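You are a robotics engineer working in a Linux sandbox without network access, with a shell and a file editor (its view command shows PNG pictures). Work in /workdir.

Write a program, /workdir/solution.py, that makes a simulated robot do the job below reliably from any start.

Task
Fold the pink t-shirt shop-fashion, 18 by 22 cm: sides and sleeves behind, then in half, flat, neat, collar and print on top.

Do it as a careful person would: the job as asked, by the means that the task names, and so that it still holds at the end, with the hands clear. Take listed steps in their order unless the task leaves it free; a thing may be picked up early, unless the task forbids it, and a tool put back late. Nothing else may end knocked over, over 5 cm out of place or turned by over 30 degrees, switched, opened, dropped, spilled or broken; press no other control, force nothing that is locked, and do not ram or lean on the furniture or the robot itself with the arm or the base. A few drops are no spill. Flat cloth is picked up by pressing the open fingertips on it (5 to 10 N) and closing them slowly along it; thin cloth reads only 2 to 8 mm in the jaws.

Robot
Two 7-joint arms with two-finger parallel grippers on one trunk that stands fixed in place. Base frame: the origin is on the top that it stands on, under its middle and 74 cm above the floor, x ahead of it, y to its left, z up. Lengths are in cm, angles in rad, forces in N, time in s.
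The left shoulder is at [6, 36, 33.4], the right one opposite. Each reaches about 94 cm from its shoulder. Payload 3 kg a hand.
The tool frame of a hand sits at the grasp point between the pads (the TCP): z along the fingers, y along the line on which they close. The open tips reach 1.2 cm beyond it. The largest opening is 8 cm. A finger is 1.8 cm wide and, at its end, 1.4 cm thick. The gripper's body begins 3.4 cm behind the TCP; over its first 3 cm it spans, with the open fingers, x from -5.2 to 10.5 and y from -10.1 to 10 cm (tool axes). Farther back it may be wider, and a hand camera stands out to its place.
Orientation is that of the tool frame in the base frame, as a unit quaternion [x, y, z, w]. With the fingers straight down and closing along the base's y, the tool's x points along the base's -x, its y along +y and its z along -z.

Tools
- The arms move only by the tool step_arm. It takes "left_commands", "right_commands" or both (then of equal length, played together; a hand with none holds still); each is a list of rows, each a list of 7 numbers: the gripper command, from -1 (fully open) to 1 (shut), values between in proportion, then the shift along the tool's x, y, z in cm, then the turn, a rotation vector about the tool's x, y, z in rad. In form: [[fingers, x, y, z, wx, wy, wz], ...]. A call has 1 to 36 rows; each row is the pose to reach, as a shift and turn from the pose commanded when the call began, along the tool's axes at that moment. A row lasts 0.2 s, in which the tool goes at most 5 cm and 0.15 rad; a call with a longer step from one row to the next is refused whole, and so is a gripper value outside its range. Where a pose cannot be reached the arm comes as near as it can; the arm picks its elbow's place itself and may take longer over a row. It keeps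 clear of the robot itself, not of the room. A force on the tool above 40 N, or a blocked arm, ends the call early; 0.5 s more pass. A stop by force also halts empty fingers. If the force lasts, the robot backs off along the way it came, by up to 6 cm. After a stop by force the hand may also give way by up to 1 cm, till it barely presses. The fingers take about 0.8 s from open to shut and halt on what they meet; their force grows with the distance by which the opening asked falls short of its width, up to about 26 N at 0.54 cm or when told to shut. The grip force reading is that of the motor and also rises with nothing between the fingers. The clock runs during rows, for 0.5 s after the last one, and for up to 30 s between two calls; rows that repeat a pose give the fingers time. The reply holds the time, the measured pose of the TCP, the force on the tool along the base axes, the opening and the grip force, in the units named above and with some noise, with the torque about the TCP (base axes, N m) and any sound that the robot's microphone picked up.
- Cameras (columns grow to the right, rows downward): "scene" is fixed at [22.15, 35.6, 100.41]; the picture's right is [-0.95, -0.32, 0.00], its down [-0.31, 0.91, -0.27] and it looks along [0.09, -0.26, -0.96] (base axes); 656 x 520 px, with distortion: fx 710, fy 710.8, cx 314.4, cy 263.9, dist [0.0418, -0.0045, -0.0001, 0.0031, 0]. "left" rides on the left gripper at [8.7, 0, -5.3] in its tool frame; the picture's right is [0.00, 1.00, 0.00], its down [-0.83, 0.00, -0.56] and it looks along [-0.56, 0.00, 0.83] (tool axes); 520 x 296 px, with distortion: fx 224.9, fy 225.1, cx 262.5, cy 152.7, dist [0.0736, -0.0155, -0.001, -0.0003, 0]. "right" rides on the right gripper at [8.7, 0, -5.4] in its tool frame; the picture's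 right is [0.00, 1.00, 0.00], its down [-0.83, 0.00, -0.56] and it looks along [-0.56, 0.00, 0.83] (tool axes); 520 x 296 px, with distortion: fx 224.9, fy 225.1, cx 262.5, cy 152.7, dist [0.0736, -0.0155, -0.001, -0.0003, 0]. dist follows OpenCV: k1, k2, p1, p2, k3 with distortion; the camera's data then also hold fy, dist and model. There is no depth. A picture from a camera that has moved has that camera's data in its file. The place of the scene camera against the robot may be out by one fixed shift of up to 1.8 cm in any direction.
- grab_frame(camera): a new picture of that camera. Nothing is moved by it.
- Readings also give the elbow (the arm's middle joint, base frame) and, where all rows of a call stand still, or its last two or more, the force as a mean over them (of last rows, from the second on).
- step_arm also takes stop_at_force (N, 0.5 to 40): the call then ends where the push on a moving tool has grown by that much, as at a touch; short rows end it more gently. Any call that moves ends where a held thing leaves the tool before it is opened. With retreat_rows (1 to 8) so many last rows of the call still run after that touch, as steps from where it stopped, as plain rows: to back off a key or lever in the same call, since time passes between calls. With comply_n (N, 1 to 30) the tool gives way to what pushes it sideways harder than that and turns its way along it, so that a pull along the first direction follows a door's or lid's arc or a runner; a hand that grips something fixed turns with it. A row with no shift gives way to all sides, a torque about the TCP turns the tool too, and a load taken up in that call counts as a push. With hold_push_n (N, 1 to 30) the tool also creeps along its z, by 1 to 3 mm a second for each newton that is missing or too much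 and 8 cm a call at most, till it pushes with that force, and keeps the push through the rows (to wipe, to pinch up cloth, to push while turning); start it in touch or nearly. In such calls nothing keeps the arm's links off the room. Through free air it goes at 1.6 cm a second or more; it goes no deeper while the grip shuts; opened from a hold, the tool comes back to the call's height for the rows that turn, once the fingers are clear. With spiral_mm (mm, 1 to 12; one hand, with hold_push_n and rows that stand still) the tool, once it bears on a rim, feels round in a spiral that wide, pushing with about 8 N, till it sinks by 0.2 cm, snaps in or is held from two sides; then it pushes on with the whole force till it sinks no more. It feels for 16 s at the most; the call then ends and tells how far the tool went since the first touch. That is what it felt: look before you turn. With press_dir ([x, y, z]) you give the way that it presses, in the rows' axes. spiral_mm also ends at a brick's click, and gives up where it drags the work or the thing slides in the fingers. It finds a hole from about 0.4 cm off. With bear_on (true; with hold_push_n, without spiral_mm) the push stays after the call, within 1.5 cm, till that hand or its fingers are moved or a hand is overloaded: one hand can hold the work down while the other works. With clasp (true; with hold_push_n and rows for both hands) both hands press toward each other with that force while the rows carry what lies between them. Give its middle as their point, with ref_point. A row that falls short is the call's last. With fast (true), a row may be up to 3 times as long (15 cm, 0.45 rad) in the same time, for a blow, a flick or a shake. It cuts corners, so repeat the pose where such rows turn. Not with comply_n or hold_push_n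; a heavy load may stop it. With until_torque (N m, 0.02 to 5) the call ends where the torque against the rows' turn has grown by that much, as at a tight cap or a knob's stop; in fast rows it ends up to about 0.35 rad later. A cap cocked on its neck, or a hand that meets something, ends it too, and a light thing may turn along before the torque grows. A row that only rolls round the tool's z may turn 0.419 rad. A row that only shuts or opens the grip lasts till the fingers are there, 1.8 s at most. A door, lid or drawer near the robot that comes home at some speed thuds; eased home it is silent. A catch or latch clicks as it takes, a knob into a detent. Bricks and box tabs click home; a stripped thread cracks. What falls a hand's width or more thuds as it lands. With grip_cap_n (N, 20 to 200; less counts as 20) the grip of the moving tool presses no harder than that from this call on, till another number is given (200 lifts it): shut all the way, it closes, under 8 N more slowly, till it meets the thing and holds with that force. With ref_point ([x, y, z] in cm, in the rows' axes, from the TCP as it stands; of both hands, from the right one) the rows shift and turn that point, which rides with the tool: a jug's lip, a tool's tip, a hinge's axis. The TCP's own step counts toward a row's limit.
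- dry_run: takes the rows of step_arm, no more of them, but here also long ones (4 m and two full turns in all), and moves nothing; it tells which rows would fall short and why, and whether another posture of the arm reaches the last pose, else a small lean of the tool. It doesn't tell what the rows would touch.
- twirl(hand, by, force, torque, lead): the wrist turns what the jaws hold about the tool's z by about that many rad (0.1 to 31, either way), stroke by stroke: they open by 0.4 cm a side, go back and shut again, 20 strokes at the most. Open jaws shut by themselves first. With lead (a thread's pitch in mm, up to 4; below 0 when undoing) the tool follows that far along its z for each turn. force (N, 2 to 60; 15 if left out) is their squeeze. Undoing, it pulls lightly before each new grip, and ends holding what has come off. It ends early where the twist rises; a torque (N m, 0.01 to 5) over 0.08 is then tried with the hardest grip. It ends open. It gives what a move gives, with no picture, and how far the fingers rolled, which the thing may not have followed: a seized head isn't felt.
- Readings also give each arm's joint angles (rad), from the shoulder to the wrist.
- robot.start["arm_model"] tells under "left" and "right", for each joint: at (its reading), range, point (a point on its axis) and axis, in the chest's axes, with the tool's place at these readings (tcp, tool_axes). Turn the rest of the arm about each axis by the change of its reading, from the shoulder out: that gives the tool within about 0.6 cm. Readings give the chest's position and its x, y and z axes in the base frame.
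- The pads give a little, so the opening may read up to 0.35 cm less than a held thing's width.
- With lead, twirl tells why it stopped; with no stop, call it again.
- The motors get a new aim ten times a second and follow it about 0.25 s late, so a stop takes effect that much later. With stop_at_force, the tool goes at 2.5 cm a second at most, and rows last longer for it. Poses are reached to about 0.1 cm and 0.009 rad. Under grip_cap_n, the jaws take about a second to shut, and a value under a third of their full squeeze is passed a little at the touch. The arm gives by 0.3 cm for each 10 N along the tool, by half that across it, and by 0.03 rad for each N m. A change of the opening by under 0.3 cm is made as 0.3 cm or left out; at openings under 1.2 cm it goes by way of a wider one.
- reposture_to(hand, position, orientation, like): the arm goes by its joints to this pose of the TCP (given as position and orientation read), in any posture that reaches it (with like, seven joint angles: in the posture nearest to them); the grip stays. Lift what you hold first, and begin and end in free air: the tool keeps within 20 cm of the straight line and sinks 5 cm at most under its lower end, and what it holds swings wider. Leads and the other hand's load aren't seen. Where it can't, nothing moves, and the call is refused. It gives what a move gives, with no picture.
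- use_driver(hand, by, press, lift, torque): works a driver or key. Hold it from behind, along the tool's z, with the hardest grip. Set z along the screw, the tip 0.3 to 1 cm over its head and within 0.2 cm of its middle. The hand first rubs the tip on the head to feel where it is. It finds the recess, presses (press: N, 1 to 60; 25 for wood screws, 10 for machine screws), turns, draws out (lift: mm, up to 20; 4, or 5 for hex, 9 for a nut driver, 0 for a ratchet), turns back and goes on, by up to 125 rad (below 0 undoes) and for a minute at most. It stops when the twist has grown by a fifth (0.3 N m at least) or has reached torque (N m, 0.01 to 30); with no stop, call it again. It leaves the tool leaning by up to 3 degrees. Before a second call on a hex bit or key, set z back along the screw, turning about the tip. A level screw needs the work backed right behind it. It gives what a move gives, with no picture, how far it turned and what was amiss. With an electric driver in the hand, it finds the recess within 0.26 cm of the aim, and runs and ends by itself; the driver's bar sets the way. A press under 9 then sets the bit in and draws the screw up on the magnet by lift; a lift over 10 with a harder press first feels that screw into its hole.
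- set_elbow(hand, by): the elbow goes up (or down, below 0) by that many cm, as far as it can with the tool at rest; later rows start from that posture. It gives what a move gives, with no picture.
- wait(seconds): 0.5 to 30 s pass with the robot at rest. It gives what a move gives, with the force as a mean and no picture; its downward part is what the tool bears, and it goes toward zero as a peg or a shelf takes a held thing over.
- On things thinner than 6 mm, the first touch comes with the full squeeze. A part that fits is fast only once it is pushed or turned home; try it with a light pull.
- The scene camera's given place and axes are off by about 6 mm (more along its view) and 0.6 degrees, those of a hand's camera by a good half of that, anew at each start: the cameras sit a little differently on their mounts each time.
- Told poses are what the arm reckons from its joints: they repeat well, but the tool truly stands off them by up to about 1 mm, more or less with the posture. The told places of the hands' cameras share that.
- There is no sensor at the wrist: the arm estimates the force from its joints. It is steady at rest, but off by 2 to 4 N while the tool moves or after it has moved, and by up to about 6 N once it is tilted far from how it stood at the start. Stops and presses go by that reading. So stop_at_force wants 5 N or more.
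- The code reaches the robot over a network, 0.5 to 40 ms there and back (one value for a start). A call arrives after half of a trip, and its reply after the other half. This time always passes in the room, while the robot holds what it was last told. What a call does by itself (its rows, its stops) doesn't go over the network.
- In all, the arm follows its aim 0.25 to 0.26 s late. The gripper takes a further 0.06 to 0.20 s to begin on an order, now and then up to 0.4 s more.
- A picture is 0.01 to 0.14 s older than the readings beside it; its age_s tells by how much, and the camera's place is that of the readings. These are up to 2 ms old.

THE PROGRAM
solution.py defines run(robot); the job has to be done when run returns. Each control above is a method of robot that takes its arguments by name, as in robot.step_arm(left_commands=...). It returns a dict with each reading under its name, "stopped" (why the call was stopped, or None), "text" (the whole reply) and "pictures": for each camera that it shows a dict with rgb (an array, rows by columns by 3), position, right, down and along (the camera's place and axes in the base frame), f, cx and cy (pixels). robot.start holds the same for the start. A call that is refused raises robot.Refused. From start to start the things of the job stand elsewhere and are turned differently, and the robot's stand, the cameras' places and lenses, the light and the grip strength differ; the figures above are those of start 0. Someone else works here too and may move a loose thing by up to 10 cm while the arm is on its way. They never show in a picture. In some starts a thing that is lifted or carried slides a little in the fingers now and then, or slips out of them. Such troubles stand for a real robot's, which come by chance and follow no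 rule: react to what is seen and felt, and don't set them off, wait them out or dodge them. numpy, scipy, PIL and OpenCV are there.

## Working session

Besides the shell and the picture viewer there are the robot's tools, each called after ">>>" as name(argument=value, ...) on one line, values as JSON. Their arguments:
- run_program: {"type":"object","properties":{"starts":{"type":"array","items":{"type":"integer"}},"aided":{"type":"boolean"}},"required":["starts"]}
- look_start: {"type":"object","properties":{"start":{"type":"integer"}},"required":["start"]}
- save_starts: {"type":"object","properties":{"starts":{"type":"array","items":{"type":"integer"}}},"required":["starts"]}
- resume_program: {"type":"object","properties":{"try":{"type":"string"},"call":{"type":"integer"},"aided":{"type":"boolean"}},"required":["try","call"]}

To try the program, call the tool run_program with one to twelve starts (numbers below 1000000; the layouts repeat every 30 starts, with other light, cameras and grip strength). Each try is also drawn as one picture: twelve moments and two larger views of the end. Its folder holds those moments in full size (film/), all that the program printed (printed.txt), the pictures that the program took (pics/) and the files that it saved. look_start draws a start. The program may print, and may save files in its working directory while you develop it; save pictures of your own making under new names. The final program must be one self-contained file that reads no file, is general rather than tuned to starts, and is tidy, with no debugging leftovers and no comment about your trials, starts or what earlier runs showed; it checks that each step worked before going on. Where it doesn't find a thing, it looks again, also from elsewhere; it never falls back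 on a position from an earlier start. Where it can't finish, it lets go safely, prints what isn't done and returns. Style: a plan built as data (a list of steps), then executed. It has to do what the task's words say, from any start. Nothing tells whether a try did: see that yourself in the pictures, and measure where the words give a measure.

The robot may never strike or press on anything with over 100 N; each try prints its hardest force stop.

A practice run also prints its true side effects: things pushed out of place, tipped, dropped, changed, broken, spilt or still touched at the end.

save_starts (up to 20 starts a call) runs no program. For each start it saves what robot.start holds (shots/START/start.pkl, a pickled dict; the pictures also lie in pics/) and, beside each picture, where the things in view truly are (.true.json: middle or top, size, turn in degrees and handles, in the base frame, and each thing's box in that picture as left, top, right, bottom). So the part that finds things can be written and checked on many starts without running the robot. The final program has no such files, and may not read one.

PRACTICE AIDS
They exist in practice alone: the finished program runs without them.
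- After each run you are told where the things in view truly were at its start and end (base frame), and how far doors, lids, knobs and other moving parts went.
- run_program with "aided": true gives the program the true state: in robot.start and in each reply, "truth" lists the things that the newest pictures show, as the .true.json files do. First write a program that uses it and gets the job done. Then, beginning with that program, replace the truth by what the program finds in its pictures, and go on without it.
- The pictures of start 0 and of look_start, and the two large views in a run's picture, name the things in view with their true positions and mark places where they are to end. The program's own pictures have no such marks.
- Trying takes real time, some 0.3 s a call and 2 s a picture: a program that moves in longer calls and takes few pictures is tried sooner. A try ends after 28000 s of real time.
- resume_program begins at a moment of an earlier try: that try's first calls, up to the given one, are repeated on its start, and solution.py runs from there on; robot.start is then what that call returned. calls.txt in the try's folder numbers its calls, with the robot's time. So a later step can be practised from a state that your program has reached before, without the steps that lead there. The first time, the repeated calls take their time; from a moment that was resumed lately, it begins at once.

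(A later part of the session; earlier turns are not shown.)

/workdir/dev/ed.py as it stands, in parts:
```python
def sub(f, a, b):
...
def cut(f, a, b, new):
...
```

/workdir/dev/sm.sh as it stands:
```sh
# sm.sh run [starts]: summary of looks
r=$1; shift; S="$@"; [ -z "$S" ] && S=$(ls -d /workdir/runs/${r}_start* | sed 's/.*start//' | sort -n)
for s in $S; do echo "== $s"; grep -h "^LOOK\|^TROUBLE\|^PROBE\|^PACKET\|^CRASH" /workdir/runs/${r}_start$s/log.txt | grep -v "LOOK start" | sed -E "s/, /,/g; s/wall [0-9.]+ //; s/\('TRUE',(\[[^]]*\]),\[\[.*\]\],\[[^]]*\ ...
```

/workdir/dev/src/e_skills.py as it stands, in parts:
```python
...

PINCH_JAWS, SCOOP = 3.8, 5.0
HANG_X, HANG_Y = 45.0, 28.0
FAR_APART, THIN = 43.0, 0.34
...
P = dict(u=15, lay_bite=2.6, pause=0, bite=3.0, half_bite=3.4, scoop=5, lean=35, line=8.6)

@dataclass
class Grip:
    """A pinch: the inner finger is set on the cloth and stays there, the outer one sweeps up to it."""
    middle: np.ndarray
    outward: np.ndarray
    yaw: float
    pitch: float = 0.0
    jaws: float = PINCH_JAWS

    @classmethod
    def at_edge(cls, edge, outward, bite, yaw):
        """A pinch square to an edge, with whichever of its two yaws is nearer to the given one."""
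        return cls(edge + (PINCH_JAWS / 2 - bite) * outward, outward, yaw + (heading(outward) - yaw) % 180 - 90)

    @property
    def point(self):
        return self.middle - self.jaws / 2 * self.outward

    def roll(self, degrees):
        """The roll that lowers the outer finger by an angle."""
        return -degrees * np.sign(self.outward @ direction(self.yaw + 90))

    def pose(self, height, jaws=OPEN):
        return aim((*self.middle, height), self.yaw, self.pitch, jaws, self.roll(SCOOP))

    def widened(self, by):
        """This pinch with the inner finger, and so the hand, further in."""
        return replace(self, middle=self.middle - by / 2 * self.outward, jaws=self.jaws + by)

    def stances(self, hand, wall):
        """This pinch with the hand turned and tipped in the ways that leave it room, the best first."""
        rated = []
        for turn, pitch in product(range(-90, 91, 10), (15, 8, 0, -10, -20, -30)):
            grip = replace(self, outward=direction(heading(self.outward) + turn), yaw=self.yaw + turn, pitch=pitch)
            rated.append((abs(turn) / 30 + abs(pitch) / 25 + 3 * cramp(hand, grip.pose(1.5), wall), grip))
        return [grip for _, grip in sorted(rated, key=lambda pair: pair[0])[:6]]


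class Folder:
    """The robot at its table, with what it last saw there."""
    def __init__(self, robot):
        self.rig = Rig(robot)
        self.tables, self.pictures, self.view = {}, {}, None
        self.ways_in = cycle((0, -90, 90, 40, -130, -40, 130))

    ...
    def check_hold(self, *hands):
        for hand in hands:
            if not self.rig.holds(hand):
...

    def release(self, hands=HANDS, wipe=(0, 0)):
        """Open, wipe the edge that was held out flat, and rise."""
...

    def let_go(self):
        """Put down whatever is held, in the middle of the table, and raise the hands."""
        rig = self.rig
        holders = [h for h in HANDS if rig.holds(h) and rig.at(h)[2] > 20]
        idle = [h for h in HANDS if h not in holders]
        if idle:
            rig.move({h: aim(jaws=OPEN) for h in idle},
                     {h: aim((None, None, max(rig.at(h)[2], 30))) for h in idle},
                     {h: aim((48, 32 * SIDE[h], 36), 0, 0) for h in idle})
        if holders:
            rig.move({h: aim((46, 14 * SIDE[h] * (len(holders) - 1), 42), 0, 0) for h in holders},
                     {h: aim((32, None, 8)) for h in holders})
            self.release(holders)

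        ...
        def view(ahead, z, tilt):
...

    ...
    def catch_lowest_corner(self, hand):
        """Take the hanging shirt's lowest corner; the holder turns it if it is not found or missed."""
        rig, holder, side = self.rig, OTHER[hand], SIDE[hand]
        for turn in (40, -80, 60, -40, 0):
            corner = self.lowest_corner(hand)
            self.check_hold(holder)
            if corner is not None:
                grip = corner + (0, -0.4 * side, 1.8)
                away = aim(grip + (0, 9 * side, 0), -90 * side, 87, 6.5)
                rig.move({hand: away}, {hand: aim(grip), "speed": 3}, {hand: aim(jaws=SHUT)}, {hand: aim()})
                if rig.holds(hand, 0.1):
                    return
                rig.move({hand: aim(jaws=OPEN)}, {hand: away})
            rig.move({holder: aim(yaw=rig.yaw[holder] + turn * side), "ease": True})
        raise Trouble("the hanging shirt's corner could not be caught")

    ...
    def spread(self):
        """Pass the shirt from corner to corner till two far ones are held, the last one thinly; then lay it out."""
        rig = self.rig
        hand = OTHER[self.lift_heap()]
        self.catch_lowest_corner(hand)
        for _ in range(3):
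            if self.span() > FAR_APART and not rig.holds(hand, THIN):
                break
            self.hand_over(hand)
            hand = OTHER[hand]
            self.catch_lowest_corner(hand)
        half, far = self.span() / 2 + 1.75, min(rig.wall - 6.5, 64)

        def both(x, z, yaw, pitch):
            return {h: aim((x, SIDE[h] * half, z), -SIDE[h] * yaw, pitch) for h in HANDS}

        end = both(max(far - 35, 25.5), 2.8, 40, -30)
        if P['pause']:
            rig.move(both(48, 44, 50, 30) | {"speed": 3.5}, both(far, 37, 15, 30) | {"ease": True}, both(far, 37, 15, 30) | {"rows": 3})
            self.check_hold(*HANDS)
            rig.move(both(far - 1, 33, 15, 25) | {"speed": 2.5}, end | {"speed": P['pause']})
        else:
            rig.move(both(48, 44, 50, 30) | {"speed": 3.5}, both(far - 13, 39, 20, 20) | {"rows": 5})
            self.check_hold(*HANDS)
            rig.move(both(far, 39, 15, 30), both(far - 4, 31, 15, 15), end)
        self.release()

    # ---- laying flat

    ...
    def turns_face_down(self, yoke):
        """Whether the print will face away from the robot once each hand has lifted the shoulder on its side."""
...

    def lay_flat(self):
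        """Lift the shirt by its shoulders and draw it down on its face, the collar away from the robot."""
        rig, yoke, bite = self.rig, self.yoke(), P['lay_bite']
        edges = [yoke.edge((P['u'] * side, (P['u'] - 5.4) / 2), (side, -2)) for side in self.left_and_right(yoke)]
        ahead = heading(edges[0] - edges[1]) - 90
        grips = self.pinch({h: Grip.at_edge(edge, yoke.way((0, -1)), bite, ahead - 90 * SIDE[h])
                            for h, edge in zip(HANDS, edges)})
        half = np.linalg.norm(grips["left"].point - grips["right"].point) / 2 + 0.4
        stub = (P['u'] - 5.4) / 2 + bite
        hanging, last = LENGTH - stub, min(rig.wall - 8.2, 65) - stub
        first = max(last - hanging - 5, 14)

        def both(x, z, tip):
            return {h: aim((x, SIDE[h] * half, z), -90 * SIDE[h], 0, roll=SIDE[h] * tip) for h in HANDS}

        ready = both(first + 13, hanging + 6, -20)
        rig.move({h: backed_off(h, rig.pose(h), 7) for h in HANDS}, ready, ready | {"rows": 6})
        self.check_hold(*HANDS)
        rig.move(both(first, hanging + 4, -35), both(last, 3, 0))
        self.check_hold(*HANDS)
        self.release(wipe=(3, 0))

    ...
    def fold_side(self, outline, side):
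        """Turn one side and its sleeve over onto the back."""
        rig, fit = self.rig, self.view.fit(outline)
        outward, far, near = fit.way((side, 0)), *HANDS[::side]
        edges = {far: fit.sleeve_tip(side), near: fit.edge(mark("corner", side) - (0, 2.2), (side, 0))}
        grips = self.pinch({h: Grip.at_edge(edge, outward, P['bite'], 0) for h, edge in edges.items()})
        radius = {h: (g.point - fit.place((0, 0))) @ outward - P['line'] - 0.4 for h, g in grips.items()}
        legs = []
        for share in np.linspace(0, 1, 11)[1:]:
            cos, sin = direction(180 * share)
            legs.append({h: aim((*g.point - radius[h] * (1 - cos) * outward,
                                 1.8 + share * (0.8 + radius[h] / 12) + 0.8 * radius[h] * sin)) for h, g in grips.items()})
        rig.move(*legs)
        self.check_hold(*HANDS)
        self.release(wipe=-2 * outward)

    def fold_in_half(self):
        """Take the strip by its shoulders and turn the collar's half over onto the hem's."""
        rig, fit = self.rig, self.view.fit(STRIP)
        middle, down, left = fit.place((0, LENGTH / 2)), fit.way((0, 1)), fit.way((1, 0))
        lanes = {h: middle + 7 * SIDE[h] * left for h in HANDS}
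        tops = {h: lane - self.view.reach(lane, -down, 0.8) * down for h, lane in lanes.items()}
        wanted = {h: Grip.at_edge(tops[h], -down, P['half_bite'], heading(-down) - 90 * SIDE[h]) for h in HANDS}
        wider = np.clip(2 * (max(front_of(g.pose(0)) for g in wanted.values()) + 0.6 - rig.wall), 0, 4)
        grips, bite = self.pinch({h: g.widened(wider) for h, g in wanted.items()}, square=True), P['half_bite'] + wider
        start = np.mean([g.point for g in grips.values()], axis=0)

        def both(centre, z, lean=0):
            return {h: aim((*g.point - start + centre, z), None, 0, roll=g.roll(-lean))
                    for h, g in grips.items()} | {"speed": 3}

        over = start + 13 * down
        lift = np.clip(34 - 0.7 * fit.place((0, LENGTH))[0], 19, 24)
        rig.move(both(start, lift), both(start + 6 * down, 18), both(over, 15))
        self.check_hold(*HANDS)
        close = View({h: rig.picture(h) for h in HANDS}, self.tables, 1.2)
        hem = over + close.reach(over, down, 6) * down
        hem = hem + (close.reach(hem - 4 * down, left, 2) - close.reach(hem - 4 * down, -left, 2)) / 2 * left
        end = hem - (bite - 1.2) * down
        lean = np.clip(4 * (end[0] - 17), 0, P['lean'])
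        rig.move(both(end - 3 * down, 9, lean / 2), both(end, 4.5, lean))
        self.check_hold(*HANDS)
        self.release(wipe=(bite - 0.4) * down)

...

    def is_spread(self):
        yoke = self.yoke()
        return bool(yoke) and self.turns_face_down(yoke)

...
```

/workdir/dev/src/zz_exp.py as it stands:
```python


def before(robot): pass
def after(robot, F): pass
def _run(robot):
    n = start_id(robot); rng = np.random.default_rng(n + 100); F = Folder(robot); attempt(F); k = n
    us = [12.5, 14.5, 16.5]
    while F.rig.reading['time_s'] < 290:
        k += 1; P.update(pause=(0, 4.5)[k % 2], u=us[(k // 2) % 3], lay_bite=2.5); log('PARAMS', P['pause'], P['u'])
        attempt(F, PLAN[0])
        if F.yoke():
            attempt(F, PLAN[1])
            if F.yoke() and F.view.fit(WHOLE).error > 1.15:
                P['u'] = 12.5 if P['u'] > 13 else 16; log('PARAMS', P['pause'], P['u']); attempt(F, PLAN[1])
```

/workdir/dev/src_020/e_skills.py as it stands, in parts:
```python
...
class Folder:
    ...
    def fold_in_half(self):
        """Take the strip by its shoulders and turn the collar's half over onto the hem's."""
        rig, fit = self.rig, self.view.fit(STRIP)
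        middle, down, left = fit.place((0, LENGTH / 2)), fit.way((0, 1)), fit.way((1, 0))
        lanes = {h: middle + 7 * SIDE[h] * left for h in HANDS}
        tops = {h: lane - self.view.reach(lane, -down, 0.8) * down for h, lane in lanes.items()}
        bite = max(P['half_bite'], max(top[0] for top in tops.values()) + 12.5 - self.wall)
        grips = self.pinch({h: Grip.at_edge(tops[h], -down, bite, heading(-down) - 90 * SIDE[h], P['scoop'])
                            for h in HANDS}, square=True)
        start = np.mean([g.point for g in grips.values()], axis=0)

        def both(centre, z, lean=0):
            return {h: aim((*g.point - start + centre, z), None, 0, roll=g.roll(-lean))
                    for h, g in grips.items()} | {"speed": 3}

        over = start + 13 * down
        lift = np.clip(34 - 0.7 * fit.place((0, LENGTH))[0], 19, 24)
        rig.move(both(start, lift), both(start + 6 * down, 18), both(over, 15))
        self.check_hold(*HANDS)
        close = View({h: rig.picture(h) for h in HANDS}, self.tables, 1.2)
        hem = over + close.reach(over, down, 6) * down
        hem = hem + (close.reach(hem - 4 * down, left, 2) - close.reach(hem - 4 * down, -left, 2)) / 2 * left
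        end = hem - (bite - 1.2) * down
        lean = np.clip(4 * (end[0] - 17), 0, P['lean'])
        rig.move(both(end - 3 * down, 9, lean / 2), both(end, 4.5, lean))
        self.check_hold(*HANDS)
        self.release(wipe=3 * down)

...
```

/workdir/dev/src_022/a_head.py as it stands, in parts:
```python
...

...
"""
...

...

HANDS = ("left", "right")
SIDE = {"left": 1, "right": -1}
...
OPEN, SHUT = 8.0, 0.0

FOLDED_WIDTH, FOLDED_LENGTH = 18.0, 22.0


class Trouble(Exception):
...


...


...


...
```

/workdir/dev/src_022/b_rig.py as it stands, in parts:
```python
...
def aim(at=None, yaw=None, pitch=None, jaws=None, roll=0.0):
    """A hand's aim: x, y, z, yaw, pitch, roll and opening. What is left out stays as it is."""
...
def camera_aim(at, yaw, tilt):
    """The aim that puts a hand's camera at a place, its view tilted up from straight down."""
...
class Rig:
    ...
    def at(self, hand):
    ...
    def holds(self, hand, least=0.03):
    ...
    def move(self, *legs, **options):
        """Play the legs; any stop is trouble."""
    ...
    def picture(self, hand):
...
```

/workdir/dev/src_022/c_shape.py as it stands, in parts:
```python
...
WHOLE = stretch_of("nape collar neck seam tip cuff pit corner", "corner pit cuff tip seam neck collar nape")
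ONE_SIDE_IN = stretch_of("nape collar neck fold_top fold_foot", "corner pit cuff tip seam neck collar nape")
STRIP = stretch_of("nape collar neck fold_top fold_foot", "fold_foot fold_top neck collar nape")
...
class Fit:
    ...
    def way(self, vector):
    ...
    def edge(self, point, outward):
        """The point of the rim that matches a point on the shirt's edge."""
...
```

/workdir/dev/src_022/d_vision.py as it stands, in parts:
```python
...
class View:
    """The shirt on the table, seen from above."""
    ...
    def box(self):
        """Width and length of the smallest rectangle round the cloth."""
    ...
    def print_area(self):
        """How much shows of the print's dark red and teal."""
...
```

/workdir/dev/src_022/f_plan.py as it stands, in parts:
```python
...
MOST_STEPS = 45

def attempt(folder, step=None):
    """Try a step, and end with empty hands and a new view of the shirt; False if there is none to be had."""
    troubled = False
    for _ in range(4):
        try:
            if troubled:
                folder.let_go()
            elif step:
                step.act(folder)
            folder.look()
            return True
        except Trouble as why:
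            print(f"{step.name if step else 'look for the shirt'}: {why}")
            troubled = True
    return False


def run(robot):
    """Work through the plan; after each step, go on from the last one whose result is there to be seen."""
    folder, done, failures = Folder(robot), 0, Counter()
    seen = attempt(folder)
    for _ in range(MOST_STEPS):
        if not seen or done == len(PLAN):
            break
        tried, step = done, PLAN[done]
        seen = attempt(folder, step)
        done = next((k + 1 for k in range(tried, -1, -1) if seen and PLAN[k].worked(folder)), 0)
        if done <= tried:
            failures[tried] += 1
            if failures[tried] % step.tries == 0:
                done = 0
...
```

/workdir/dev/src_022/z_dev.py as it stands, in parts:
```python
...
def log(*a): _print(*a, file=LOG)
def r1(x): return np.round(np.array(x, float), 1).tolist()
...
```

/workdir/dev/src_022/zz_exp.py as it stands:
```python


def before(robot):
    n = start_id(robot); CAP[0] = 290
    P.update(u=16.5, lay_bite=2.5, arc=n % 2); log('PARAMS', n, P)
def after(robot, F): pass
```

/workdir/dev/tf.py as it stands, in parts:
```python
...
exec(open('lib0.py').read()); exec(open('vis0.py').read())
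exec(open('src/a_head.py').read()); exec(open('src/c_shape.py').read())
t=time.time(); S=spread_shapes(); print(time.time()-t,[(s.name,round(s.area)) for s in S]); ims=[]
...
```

View /workdir/dev/v.png

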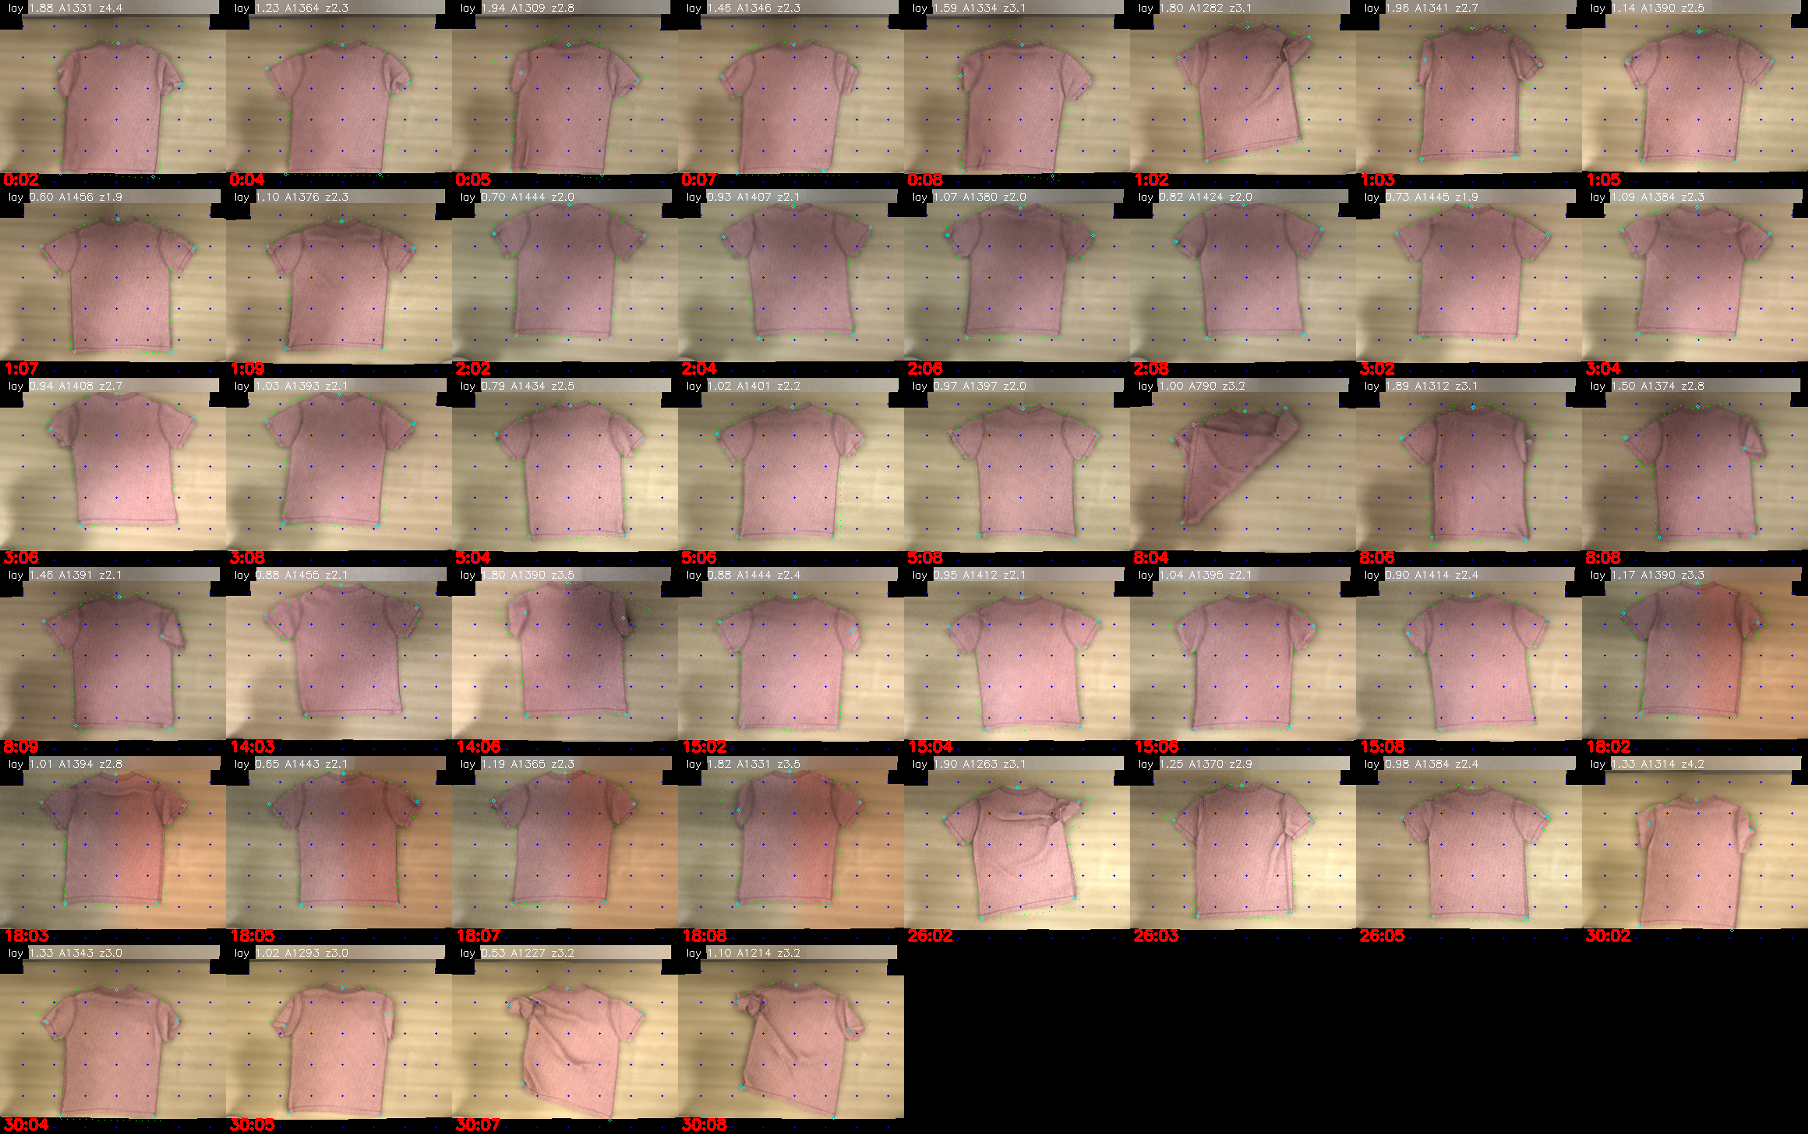

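```bash
cd /workdir/dev; cp -r src src_023; python - <<'E'
from ed import *
f='e_skills.py'
cut(f,"PINCH_JAWS, SCOOP","@dataclass\nclass Grip",'''PINCH_JAWS, SCOOP = 3.8, 5.0        # a pinch's opening, and its roll that lowers the sweeping finger
HANG_X, HANG_Y = 45.0, 28.0         # where a hand holds the shirt up
FAR_APART = 43.0                    # two corners this far apart lie across the shirt from each other
CORNER_THICKNESS = (0.17, 0.34)     # a thinner hold would slip; a thicker one is more than a plain corner
SHOULDER = (16.5, 5.5)              # where the flat shirt is lifted
FOLD_LINE = FOLDED_WIDTH / 2 - 0.4  # the fold bulges out beyond its line
TOP_VIEW_POSTURE = [0.55, -0.25, 0.0, 1.9, 0.2, 1.85, 0.5]
SIDE_VIEW_POSTURE = [0.55, 0.1, 0.1, 2.0, 1.25, 0.85, -1.8]


''')
sub(f,"cycle((0, -90, 90, 40, -130, -40, 130))","cycle((0, 0, 30, -30, 90, 0, -90, 130, -130))")
sub(f,"if rig.holds(hand, 0.1):","if rig.holds(hand, CORNER_THICKNESS[0]):")
sub(f,"not rig.holds(hand, THIN)","not rig.holds(hand, CORNER_THICKNESS[1])")
cut(f,"        end = both(max(far - 35","        self.release()\n\n    # ---- laying flat",'''        rig.move(both(48, 44, 50, 30) | {"speed": 3.5}, both(far - 13, 39, 20, 20) | {"rows": 5})
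        self.check_hold(*HANDS)
        rig.move(both(far, 39, 15, 30), both(far - 4, 31, 15, 15), both(max(far - 35, 25.5), 2.8, 40, -30))
''')
sub(f,"self.yoke(), P['lay_bite']","self.yoke(), 2.5")
sub(f,"yoke.edge((P['u'] * side, (P['u'] - 5.4) / 2), (side, -2))","yoke.edge(np.multiply(SHOULDER, (side, 1)), (side, -2))")
sub(f,"stub = (P['u'] - 5.4) / 2 + bite","stub = SHOULDER[1] + bite")
sub(f,"outward, P['bite'], 0)","outward, 3.0, 0)")
sub(f,"- P['line'] - 0.4 for","- FOLDED_WIDTH / 2 for")
sub(f,"FOLD_LINE = FOLDED_WIDTH / 2 - 0.4  # the fold bulges out beyond its line\n","")
sub(f,"rig, fit = self.rig, self.view.fit(STRIP)","rig, fit, bite = self.rig, self.view.fit(STRIP), 3.4")
sub(f,"-down, P['half_bite'], heading","-down, bite, heading")
sub(f,"square=True), P['half_bite'] + wider","square=True), bite + wider")
sub(f,"0, P['lean'])","0, 35)")
sub(f,'''            rig.move({h: aim((46, 14 * SIDE[h] * (len(holders) - 1), 42), 0, 0) for h in holders},
                     {h: aim((32, None, 8)) for h in holders})
''','''            with suppress(Trouble):
                rig.move({h: aim((46, 14 * SIDE[h] * (len(holders) - 1), 42), 0, 0) for h in holders},
                         {h: aim((32, None, 8)) for h in holders})
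''')
cut(f,"    def is_spread(self):",None,'''    @property
    def leniency(self):
        """From 0 to 1: the longer the work has taken, the less it is done over for a small flaw."""
        return min(self.rig.reading["time_s"] / (0.6 * TIME_ALLOWED_S), 1.0)

    def is_spread(self):
        yoke = self.yoke()
        return bool(yoke) and self.turns_face_down(yoke)

    def lies_like(self, outline, tolerance):
        """Whether the shirt lies on its face in that outline, the collar away from the robot."""
        fit = self.view.fit(outline)
        return (fit.error < tolerance + 0.5 * self.leniency and fit.way((0, -1))[0] > 0.94
                and self.view.print_area() < 5)

    def is_folded(self):
        """Whether the shirt is a full rectangle of the right size with its print on top."""
        packet = View(self.pictures, self.tables, 2.0)
        width, length = packet.box()
        return (max(abs(width - FOLDED_WIDTH), abs(length - FOLDED_LENGTH)) < 1.6 + self.leniency
                and packet.area > (0.895 - 0.06 * self.leniency) * width * length and packet.print_area() > 15)
''')
sub('a_head.py',"FOLDED_WIDTH, FOLDED_LENGTH = 18.0, 22.0\n","FOLDED_WIDTH, FOLDED_LENGTH = 18.0, 22.0\nTIME_ALLOWED_S = 2000\n")
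f='f_plan.py'
cut(f,"@dataclass","def attempt",'''@dataclass
class Step:
    """What to do, how to see that it worked, and after how many failures to start the plan over."""
    name: str
    act: Callable
    worked: Callable
    tries: int = 3


PLAN = [
    Step("spread the shirt out", Folder.spread, Folder.is_spread),
    Step("lay it flat on its face", Folder.lay_flat, lambda f: f.lies_like(WHOLE, 1.1), tries=1),
    Step("fold the left side behind", lambda f: f.fold_side(WHOLE, 1), lambda f: f.lies_like(ONE_SIDE_IN, 1.2)),
    Step("fold the right side behind", lambda f: f.fold_side(ONE_SIDE_IN, -1), lambda f: f.lies_like(STRIP, 1.0)),
    Step("fold it in half", Folder.fold_in_half, Folder.is_folded),
]


''')
sub(f,'''    for _ in range(MOST_STEPS):
        if not seen or done == len(PLAN):
            break
''','''    while seen and done < len(PLAN) and folder.rig.reading["time_s"] < TIME_ALLOWED_S:
''')
open('src/zz_exp.py','w').write('''

def before(robot):
    CAP[0] = 400
def after(robot, F):
    if 'CAP' in HIST or F.rig.reading['time_s'] > 330: return
    rig = F.rig; m = F.view.middle
    def side(k):
        rig.move({'right': aim((48, -30, 40), 0, 0), 'left': camera_aim((max(m[0], 36), m[1] + 30, 22), -90, 65)})
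        cv2.imwrite(f'side_{k}.png', rig.picture('left')['rgb'][:, :, ::-1]); log('TOPZ', k, TRUTH[0] and (TRUTH[0]['top_z'], TRUTH[0]['centre']))
    side(0)
    rig.move({'left': aim((m[0], m[1], 20), 0, 0, OPEN)})
    for dx in (-7, -2, 3, 8):
        rig.move({'left': aim((m[0] + dx, m[1], 7))}, {'left': aim((m[0] + dx, m[1], 5))})
        rig.move({'left': aim(), 'rows': 10}, hold_push_n=6); log('PAT', r1(rig.at('left')))
        rig.move({'left': aim((None, None, 7))})
    rig.move({'left': aim((None, None, 25))})
    side(1)
''')
E
grep -n "P\[" src/*.py | grep -v "CAP\|KEEP"; sh mk.sh; python t2.py 2>&1 | tail -12; rm -f snap_* hold_* top_* end_*
```

```text
5 0 [True, False, False, False, False]
5 1 [True, True, False, False, False]
5 2 [False, False, True, False, False]
5 3 [False, False, False, True, False]
5 4 [False, False, False, False, True]
11 0 [True, False, False, False, False]
11 1 [True, True, False, False, False]
11 2 [False, False, True, False, False]
11 3 [False, False, False, True, False]
11 4 [False, False, False, False, True]
```

>>> run_program(starts=[60,43,46,47,49,50,52,54,55,57,58,59], aided=true)

```text
start 60: the program ran to its end; ended at 419 s after 260 calls; force stops 0; side effects: none; picture: runs/024_start60/film.png
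truly, at the start (base frame, cm): pink t-shirt middle [28.0, 33.8, 2.2], its own corners (two of the hem, then the upper outer ends) [[31.8, 29.7, 0.3], [27.3, 34.0, 0.2], [32.9, 38.8, 0.1], [18.4, 26.1, 0.2]], the middle of its top edge [23.3, 37.1, 0.2], 22% lying open; gear clock leaflet middle [50.4, 76.5, 9.3], turned -90.0 degrees
truly, at the end (base frame, cm): pink t-shirt middle [33.8, -0.9, 1.4], its own corners (two of the hem, then the upper outer ends) [[23.8, -4.7, 2.7], [24.5, 1.7, 0.8], [33.1, -1.1, 0.5], [35.7, -11.3, 0.2]], the middle of its top edge [23.4, -0.8, 2.2], 25% lying open
spread lay ! side1 side2 half spread spread lay side1 side2 half CAP

start 43: the program ran to its end; ended at 209 s after 132 calls; force stops 0; side effects: none; picture: runs/024_start43/film.png
truly, at the start (base frame, cm): pink t-shirt middle [30.7, 32.6, 2.2], its own corners (two of the hem, then the upper outer ends) [[31.0, 27.0, 0.3], [30.3, 33.2, 0.2], [37.7, 33.4, 0.1], [18.4, 32.7, 0.2]], the middle of its top edge [29.1, 38.2, 0.2], 22% lying open; gear clock leaflet middle [60.3, 76.5, 9.3], turned -90.0 degrees
truly, at the end (base frame, cm): pink t-shirt middle [39.2, 0.0, 1.2], its own corners (two of the hem, then the upper outer ends) [[29.3, -3.2, 1.3], [28.9, 3.3, 1.3], [39.3, -2.9, 1.7], [38.0, -0.1, 0.5]], the middle of its top edge [28.3, 0.1, 0.7], 26% lying open
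spread lay side1 side2 half

start 46: the program ran to its end; ended at 333 s after 195 calls; force stops 0; side effects: none; picture: runs/024_start46/film.png
truly, at the start (base frame, cm): pink t-shirt middle [28.9, 32.4, 2.2], its own corners (two of the hem, then the upper outer ends) [[31.9, 27.8, 0.3], [28.2, 32.8, 0.2], [34.6, 36.5, 0.1], [18.1, 26.4, 0.2]], the middle of its top edge [24.8, 36.5, 0.2], 22% lying open; gear clock leaflet middle [60.3, 76.5, 9.3], turned -90.0 degrees
truly, at the end (base frame, cm): pink t-shirt middle [39.3, -1.3, 1.4], its own corners (two of the hem, then the upper outer ends) [[28.7, -3.8, 1.5], [29.8, 2.4, 1.0], [38.5, -4.0, 3.5], [40.6, -4.5, 0.9]], the middle of its top edge [28.6, -1.3, 1.0], 26% lying open
spread lay spread lay side1 side2 half

start 47: the program ran to its end; ended at 404 s after 232 calls; force stops 0; side effects: none; picture: runs/024_start47/film.png
truly, at the start (base frame, cm): pink t-shirt middle [29.1, 28.7, 2.2], its own corners (two of the hem, then the upper outer ends) [[33.1, 24.8, 0.3], [28.4, 28.8, 0.2], [33.6, 34.0, 0.1], [20.1, 20.3, 0.2]], the middle of its top edge [24.1, 31.6, 0.2], 22% lying open; gear clock leaflet middle [55.3, 71.5, 9.3], turned -90.0 degrees
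truly, at the end (base frame, cm): pink t-shirt middle [37.3, -1.4, 1.5], its own corners (two of the hem, then the upper outer ends) [[27.0, -3.6, 1.0], [27.4, 3.4, 1.8], [37.1, -5.9, 1.7], [34.4, -5.5, 1.3]], the middle of its top edge [27.3, -0.4, 0.5], 25% lying open
spread spread spread lay spread lay side1 side2 half

start 49: the program ran to its end; ended at 209 s after 134 calls; force stops 0; side effects: none; picture: runs/024_start49/film.png
truly, at the start (base frame, cm): pink t-shirt middle [34.2, 28.3, 2.2], its own corners (two of the hem, then the upper outer ends) [[37.0, 23.5, 0.3], [33.6, 28.6, 0.2], [40.0, 32.2, 0.1], [23.2, 22.7, 0.2]], the middle of its top edge [30.2, 32.5, 0.2], 22% lying open; gear clock leaflet middle [60.3, 76.5, 9.3], turned -90.0 degrees
truly, at the end (base frame, cm): pink t-shirt middle [40.1, 0.8, 1.3], its own corners (two of the hem, then the upper outer ends) [[29.3, -2.3, 1.2], [28.4, 4.4, 1.1], [39.7, -5.0, 2.1], [43.2, -5.2, 1.6]], the middle of its top edge [29.3, 1.5, 0.9], 26% lying open
spread lay side1 side2 half

start 50: the program ran to its end; ended at 292 s after 157 calls; force stops 0; side effects: none; picture: runs/024_start50/film.png
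truly, at the start (base frame, cm): pink t-shirt middle [31.2, 30.4, 2.2], its own corners (two of the hem, then the upper outer ends) [[32.9, 25.1, 0.3], [30.7, 30.9, 0.2], [37.8, 32.9, 0.1], [19.2, 27.6, 0.2]], the middle of its top edge [28.4, 35.5, 0.2], 22% lying open
truly, at the end (base frame, cm): pink t-shirt middle [37.9, -0.2, 0.6], its own corners (two of the hem, then the upper outer ends) [[43.3, -5.7, 0.2], [26.8, -25.6, 0.2], [59.4, -12.0, 0.4], [27.3, 25.4, 0.6]], the middle of its top edge [50.2, 12.8, 0.2], 74% lying open
spread spread lay spread spread CAP

start 52: the program ran to its end; ended at 200 s after 133 calls; force stops 0; side effects: none; picture: runs/024_start52/film.png
truly, at the start (base frame, cm): pink t-shirt middle [36.0, 33.7, 2.2], its own corners (two of the hem, then the upper outer ends) [[40.1, 30.0, 0.3], [35.3, 33.8, 0.2], [40.3, 39.2, 0.1], [27.2, 25.0, 0.2]], the middle of its top edge [30.9, 36.5, 0.2], 22% lying open; gear clock leaflet middle [60.3, 76.5, 9.3], turned -90.0 degrees
truly, at the end (base frame, cm): pink t-shirt middle [39.2, 0.8, 1.4], its own corners (two of the hem, then the upper outer ends) [[28.9, -2.2, 1.6], [28.4, 4.0, 1.1], [37.6, -2.2, 1.3], [44.0, -6.2, 1.6]], the middle of its top edge [28.1, 0.5, 1.2], 26% lying open
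spread lay side1 side2 half

start 54: the program ran to its end; ended at 196 s after 132 calls; force stops 0; side effects: none; picture: runs/024_start54/film.png
truly, at the start (base frame, cm): pink t-shirt middle [33.1, 31.6, 2.2], its own corners (two of the hem, then the upper outer ends) [[33.6, 26.1, 0.3], [32.7, 32.2, 0.2], [40.1, 32.6, 0.1], [20.8, 31.4, 0.2]], the middle of its top edge [31.4, 37.1, 0.2], 22% lying open; gear clock leaflet middle [60.3, 76.5, 9.3], turned -90.0 degrees
truly, at the end (base frame, cm): pink t-shirt middle [39.7, 0.2, 1.3], its own corners (two of the hem, then the upper outer ends) [[28.8, -3.0, 1.1], [32.8, 3.8, 1.8], [39.1, -2.1, 1.2], [40.1, -1.2, 0.5]], the middle of its top edge [29.1, 0.7, 1.5], 25% lying open
spread lay side1 side2 half

start 55: the program ran to its end; ended at 199 s after 133 calls; force stops 0; side effects: none; picture: runs/024_start55/film.png
truly, at the start (base frame, cm): pink t-shirt middle [35.0, 26.2, 2.2], its own corners (two of the hem, then the upper outer ends) [[37.4, 21.2, 0.3], [34.4, 26.6, 0.2], [41.2, 29.6, 0.1], [23.6, 21.6, 0.1]], the middle of its top edge [31.4, 30.7, 0.2], 22% lying open; gear clock leaflet middle [60.3, 76.5, 9.3], turned -90.0 degrees
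truly, at the end (base frame, cm): pink t-shirt middle [39.6, 1.4, 1.4], its own corners (two of the hem, then the upper outer ends) [[28.4, -1.6, 1.8], [27.8, 3.9, 1.7], [39.6, -2.4, 1.7], [44.5, -1.7, 1.2]], the middle of its top edge [29.9, 0.4, 0.6], 26% lying open
spread lay side1 side2 half

start 57: the program ran to its end; ended at 204 s after 130 calls; force stops 0; side effects: none; picture: runs/024_start57/film.png
truly, at the start (base frame, cm): pink t-shirt middle [35.3, 44.6, 2.2], its own corners (two of the hem, then the upper outer ends) [[38.6, 40.1, 0.3], [34.6, 44.9, 0.2], [40.6, 49.1, 0.1], [24.9, 37.9, 0.2]], the middle of its top edge [30.9, 48.4, 0.2], 22% lying open
truly, at the end (base frame, cm): pink t-shirt middle [40.1, 1.3, 1.3], its own corners (two of the hem, then the upper outer ends) [[30.7, -1.7, 1.4], [29.1, 4.1, 1.7], [40.2, -2.2, 1.3], [40.2, -0.4, 0.5]], the middle of its top edge [29.6, 1.0, 1.0], 26% lying open
spread lay side1 side2 half

start 58: the program ran to its end; ended at 200 s after 132 calls; force stops 0; side effects: none; picture: runs/024_start58/film.png
truly, at the start (base frame, cm): pink t-shirt middle [34.8, 22.8, 2.2], its own corners (two of the hem, then the upper outer ends) [[36.3, 17.4, 0.3], [34.3, 23.3, 0.2], [41.5, 25.0, 0.1], [22.8, 20.4, 0.2]], the middle of its top edge [32.2, 27.9, 0.2], 22% lying open; gear clock leaflet middle [60.4, 71.5, 9.3], turned -90.0 degrees
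truly, at the end (base frame, cm): pink t-shirt middle [39.3, 0.8, 1.4], its own corners (two of the hem, then the upper outer ends) [[29.8, -2.0, 1.4], [28.3, 3.7, 1.4], [38.8, -2.5, 1.2], [40.7, 0.5, 0.5]], the middle of its top edge [28.9, 0.9, 1.1], 25% lying open
spread lay side1 side2 half

start 59: the program ran to its end; ended at 290 s after 154 calls; force stops 0; side effects: none; picture: runs/024_start59/film.png
truly, at the start (base frame, cm): pink t-shirt middle [32.0, 26.3, 2.2], its own corners (two of the hem, then the upper outer ends) [[33.2, 20.8, 0.3], [31.6, 26.8, 0.2], [38.8, 28.2, 0.1], [19.9, 24.4, 0.2]], the middle of its top edge [29.6, 31.5, 0.2], 22% lying open; gear clock leaflet middle [60.3, 76.5, 9.3], turned -90.0 degrees
truly, at the end (base frame, cm): pink t-shirt middle [35.8, -0.1, 0.6], its own corners (two of the hem, then the upper outer ends) [[29.2, 27.4, 2.3], [43.4, 3.6, 0.2], [24.8, -24.7, 1.0], [55.5, 9.4, 0.2]], the middle of its top edge [45.6, -13.8, 0.8], 66% lying open
spread spread spread lay spread CAP
```

```bash
cd /workdir/dev; sh sm.sh 024; grep -h "^TOPZ\|^PAT" ../runs/024_start*/log.txt | tr '\n' ' ' | sed 's/TOPZ 0/\nTOPZ 0/g'; python tops.py 024 8 0.78 '*' 60 46 47 50 59
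```

```text
== 43
spread A922 [29.4,49.5] p0.0 [0.59,6.17,3.76,3.54]  0.63,3.6)
lay A1421 [42.5,47.8] p0.0 [0.55,0.8,2.73,5.11]  0.96,2.3)
side1 A1059 [32.0,43.6] p0.0 [1.86,4.18,0.84,2.72]  0.72,2.8)
side2 A729 [18.0,43.5] p0.0 [1.85,8.15,4.6,0.71]  0.5,3.1)
half A389 [19.0,22.0] p22.9 [4.67,10.84,8.52,7.2]  0.25,4.1)
PACKET [19.0,21.5] 0.919 25.9
== 46
spread A854 [27.2,51.2] p0.0 [0.44,6.69,4.06,3.4]  0.58,3.8)
lay A1307 [42.0,46.5] p0.0 [0.4,1.69,2.58,4.73]  0.88,3.2)
spread A952 [29.9,49.4] p0.0 [0.41,5.98,3.29,3.38]  0.64,2.9)
lay A1393 [42.9,47.5] p0.0 [0.46,0.93,2.42,4.86]  0.93,2.2)
side1 A1076 [33.5,42.8] p0.0 [1.84,3.9,0.73,2.85]  0.72,3.1)
side2 A744 [18.5,43.5] p0.0 [1.82,7.93,4.39,0.61]  0.5,3.1)
half A382 [18.6,21.7] p25.4 [4.65,10.87,8.54,7.26]  0.26,4.3)
PACKET [18.4,21.4] 0.937 28.8
== 47
spread A558 [21.7,50.0] p24.6 [2.12,8.87,6.43,4.0]  0.38,3.8)
spread A987 [33.0,51.3] p27.0 [0.62,5.51,3.65,3.35]  0.66,2.7)
spread A935 [29.8,51.5] p0.0 [0.41,6.02,3.56,3.65]  0.63,3.4)
lay A1363 [42.9,45.8] p0.0 [0.58,1.27,2.58,4.94]  0.9,3.4)
spread A1102 [33.4,52.5] p0.0 [0.39,5.08,2.86,3.66]  0.74,1.9)
lay A1468 [43.7,49.8] p0.0 [0.42,0.58,2.7,5.2]  0.98,2.0)
side1 A1087 [32.5,44.0] p0.0 [1.88,4.04,0.62,2.79]  0.73,3.0)
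side2 A756 [18.4,44.2] p0.0 [1.92,7.96,4.39,0.51]  0.51,3.4)
half A376 [18.5,21.8] p22.9 [4.64,10.97,8.63,7.34]  0.25,4.8)
PACKET [18.0,21.2] 0.946 27.5
== 49
spread A1013 [30.6,52.3] p0.0 [0.5,5.65,3.25,3.27]  0.69,3.0)
lay A1427 [42.8,46.9] p0.0 [0.49,0.83,2.68,5.17]  0.96,3.0)
side1 A1063 [30.6,44.2] p0.0 [1.87,4.4,0.91,2.86]  0.71,3.0)
side2 A748 [18.7,44.0] p0.0 [1.84,7.99,4.43,0.54]  0.51,3.4)
half A386 [19.0,21.5] p32.1 [4.48,10.79,8.5,7.2]  0.26,4.0)
PACKET [19.2,21.0] 0.939 31.5
== 50
spread A556 [19.9,51.8] p11.4 [1.73,9.21,6.58,4.0]  0.39,3.9)
spread A794 [25.4,51.1] p0.0 [0.81,7.04,4.86,3.25]  0.54,3.7)
lay A1383 [43.0,43.8] p30.1 [0.53,1.32,2.51,4.97]  0.92,3.3)
spread A623 [23.2,52.0] p7.3 [1.56,8.62,6.03,3.72]  0.43,3.2)
spread A1106 [34.9,51.3] p28.6 [0.38,4.94,2.95,3.66]  0.74,3.1)
== 52
spread A969 [30.7,51.1] p0.0 [0.5,5.86,3.42,3.34]  0.65,3.0)
lay A1442 [43.0,47.7] p0.0 [0.54,0.67,2.73,5.19]  0.97,2.1)
side1 A1083 [32.1,44.2] p0.0 [1.93,4.11,0.67,2.85]  0.73,2.7)
side2 A738 [18.3,44.2] p0.0 [1.89,8.11,4.55,0.6]  0.5,3.6)
half A376 [18.5,22.0] p24.1 [4.59,11.0,8.69,7.23]  0.26,4.5)
PACKET [18.5,21.2] 0.927 25.2
== 54
spread A962 [30.0,50.3] p0.0 [0.52,5.95,3.72,3.52]  0.64,3.3)
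lay A1446 [43.3,46.9] p0.0 [0.44,0.74,2.71,5.23]  0.96,3.0)
side1 A1071 [30.7,43.7] p0.0 [1.9,4.31,0.83,2.79]  0.71,3.3)
side2 A747 [18.3,43.8] p0.0 [1.9,8.0,4.45,0.49]  0.5,3.5)
half A385 [18.7,21.5] p26.4 [4.62,10.84,8.51,7.27]  0.25,4.8)
PACKET [18.6,21.0] 0.946 24.2
== 55
spread A1037 [31.0,52.1] p0.0 [0.52,5.44,3.36,3.36]  0.69,3.0)
lay A1486 [43.8,50.3] p0.0 [0.52,0.73,2.87,5.23]  0.98,1.8)
side1 A1134 [34.7,44.8] p0.0 [1.9,3.7,0.59,3.06]  0.74,2.4)
side2 A763 [18.6,44.7] p0.0 [1.92,7.91,4.32,0.49]  0.51,2.5)
half A394 [19.1,21.9] p29.6 [4.34,10.72,8.42,7.08]  0.26,3.8)
PACKET [19.0,21.5] 0.934 30.4
== 57
spread A1050 [32.5,51.7] p0.0 [0.44,5.31,3.34,3.56]  0.72,2.2)
lay A1409 [42.8,48.8] p0.0 [0.52,0.95,2.58,4.92]  0.95,1.9)
side1 A1063 [33.5,44.2] p0.0 [1.85,4.19,0.91,2.63]  0.71,2.7)
side2 A732 [17.8,44.0] p0.0 [1.83,8.13,4.55,0.64]  0.5,3.2)
half A371 [18.3,21.4] p27.4 [4.58,10.97,8.66,7.32]  0.26,4.8)
PACKET [18.3,20.9] 0.937 29.2
== 58
spread A1026 [30.5,51.6] p0.0 [0.46,5.56,3.34,3.42]  0.68,3.4)
lay A1477 [43.7,49.5] p0.0 [0.47,0.61,2.79,5.26]  0.97,2.0)
side1 A1101 [33.2,44.7] p0.0 [1.91,4.0,0.6,2.81]  0.73,2.9)
side2 A766 [18.5,44.4] p0.0 [1.88,7.88,4.29,0.39]  0.51,2.8)
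half A381 [19.0,21.5] p27.9 [4.71,10.88,8.62,7.38]  0.25,4.7)
PACKET [18.5,21.0] 0.946 28.4
== 59
spread A585 [20.9,50.0] p30.1 [1.69,9.0,6.36,3.7]  0.4,4.2)
spread A678 [23.7,48.9] p10.2 [1.46,7.97,5.17,3.57]  0.47,5.0)
spread A850 [27.6,50.7] p0.0 [0.49,6.63,4.03,3.35]  0.57,2.8)
lay A1239 [38.7,46.4] p30.2 [1.28,2.42,3.03,4.55]  0.81,3.0)
spread A968 [29.9,53.1] p25.9 [0.45,5.74,3.33,3.28]  0.66,2.8)
== 60
spread A971 [29.2,51.4] p0.0 [0.54,5.77,3.3,3.32]  0.66,3.3)
lay A1384 [41.9,47.5] p0.0 [0.54,1.1,2.6,4.86]  0.94,2.1)
 ! stopped in row 9 (left hand): the arm was blocked (arm near the other arm); the commanded pose is now the m
side1 A1022 [32.4,42.5] p0.0 [1.65,4.37,1.11,2.69]  0.71,3.4)
side2 A723 [18.3,42.5] p0.0 [1.69,8.0,4.46,0.82]  0.5,2.9)
half A387 [20.8,22.0] p29.2 [4.64,10.8,8.62,7.23]  0.26,3.9)
PACKET [20.8,21.5] 0.834 29.4
spread A1025 [31.9,51.0] p25.5 [0.47,5.38,3.02,3.42]  0.69,2.7)
spread A978 [31.1,50.5] p0.0 [0.43,5.63,3.2,3.5]  0.67,3.7)
lay A1350 [42.0,46.7] p0.0 [0.43,1.19,2.4,4.76]  0.91,2.5)
side1 A1065 [33.2,42.6] p0.0 [1.78,3.98,0.76,2.76]  0.72,3.2)
side2 A707 [17.7,42.6] p0.0 [1.78,8.2,4.63,0.82]  0.48,3.2)
half A369 [20.0,21.6] p27.2 [4.91,11.06,8.83,7.46]  0.25,5.1)
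PACKET [19.6,21.4] 0.847 28.2

TOPZ 0 (4.1, [39.2, 0.0, 1.4]) PAT [31.5, 0.2, 2.7] PAT [36.6, 0.2, 2.6] PAT [41.6, 0.1, 2.6] PAT [46.6, 0.2, 2.6] TOPZ 1 (3.1, [39.2, 0.0, 1.2]) 
TOPZ 0 (4.0, [40.1, 0.8, 1.4]) PAT [32.3, 0.9, 3.1] PAT [37.3, 1.0, 3.3] PAT [42.3, 1.0, 3.4] PAT [47.2, 0.9, 2.7] TOPZ 1 (3.6, [40.1, 0.8, 1.3]) 
TOPZ 0 (4.5, [39.2, 0.8, 1.5]) PAT [31.5, 1.0, 3.9] PAT [36.7, 1.0, 3.9] PAT [41.6, 1.0, 3.8] PAT [46.5, 1.1, 3.8] TOPZ 1 (3.8, [39.2, 0.8, 1.4]) 
TOPZ 0 (4.8, [39.7, 0.2, 1.4]) PAT [32.2, 0.1, 4.0] PAT [37.1, 0.1, 3.4] PAT [42.1, 0.1, 2.9] PAT [47.1, 0.1, 4.2] TOPZ 1 (4.1, [39.7, 0.2, 1.3]) 
TOPZ 0 (3.8, [39.6, 1.4, 1.4]) PAT [31.4, 1.7, 3.9] PAT [36.5, 1.7, 4.1] PAT [41.4, 1.7, 3.6] PAT [46.4, 1.7, 4.1] TOPZ 1 (3.6, [39.6, 1.4, 1.4]) 
TOPZ 0 (4.8, [40.1, 1.3, 1.5]) PAT [32.3, 1.7, 3.0] PAT [37.3, 1.8, 2.8] PAT [42.3, 1.6, 2.9] PAT [47.3, 1.8, 2.8] TOPZ 1 (3.6, [40.1, 1.3, 1.3]) 
TOPZ 0 (4.7, [39.4, 0.8, 1.5]) PAT [32.0, 0.7, 3.8] PAT [37.0, 0.6, 2.8] PAT [42.0, 0.6, 3.2] PAT [47.0, 0.6, 3.9] TOPZ 1 (4.5, [39.3, 0.8, 1.4]) 
```

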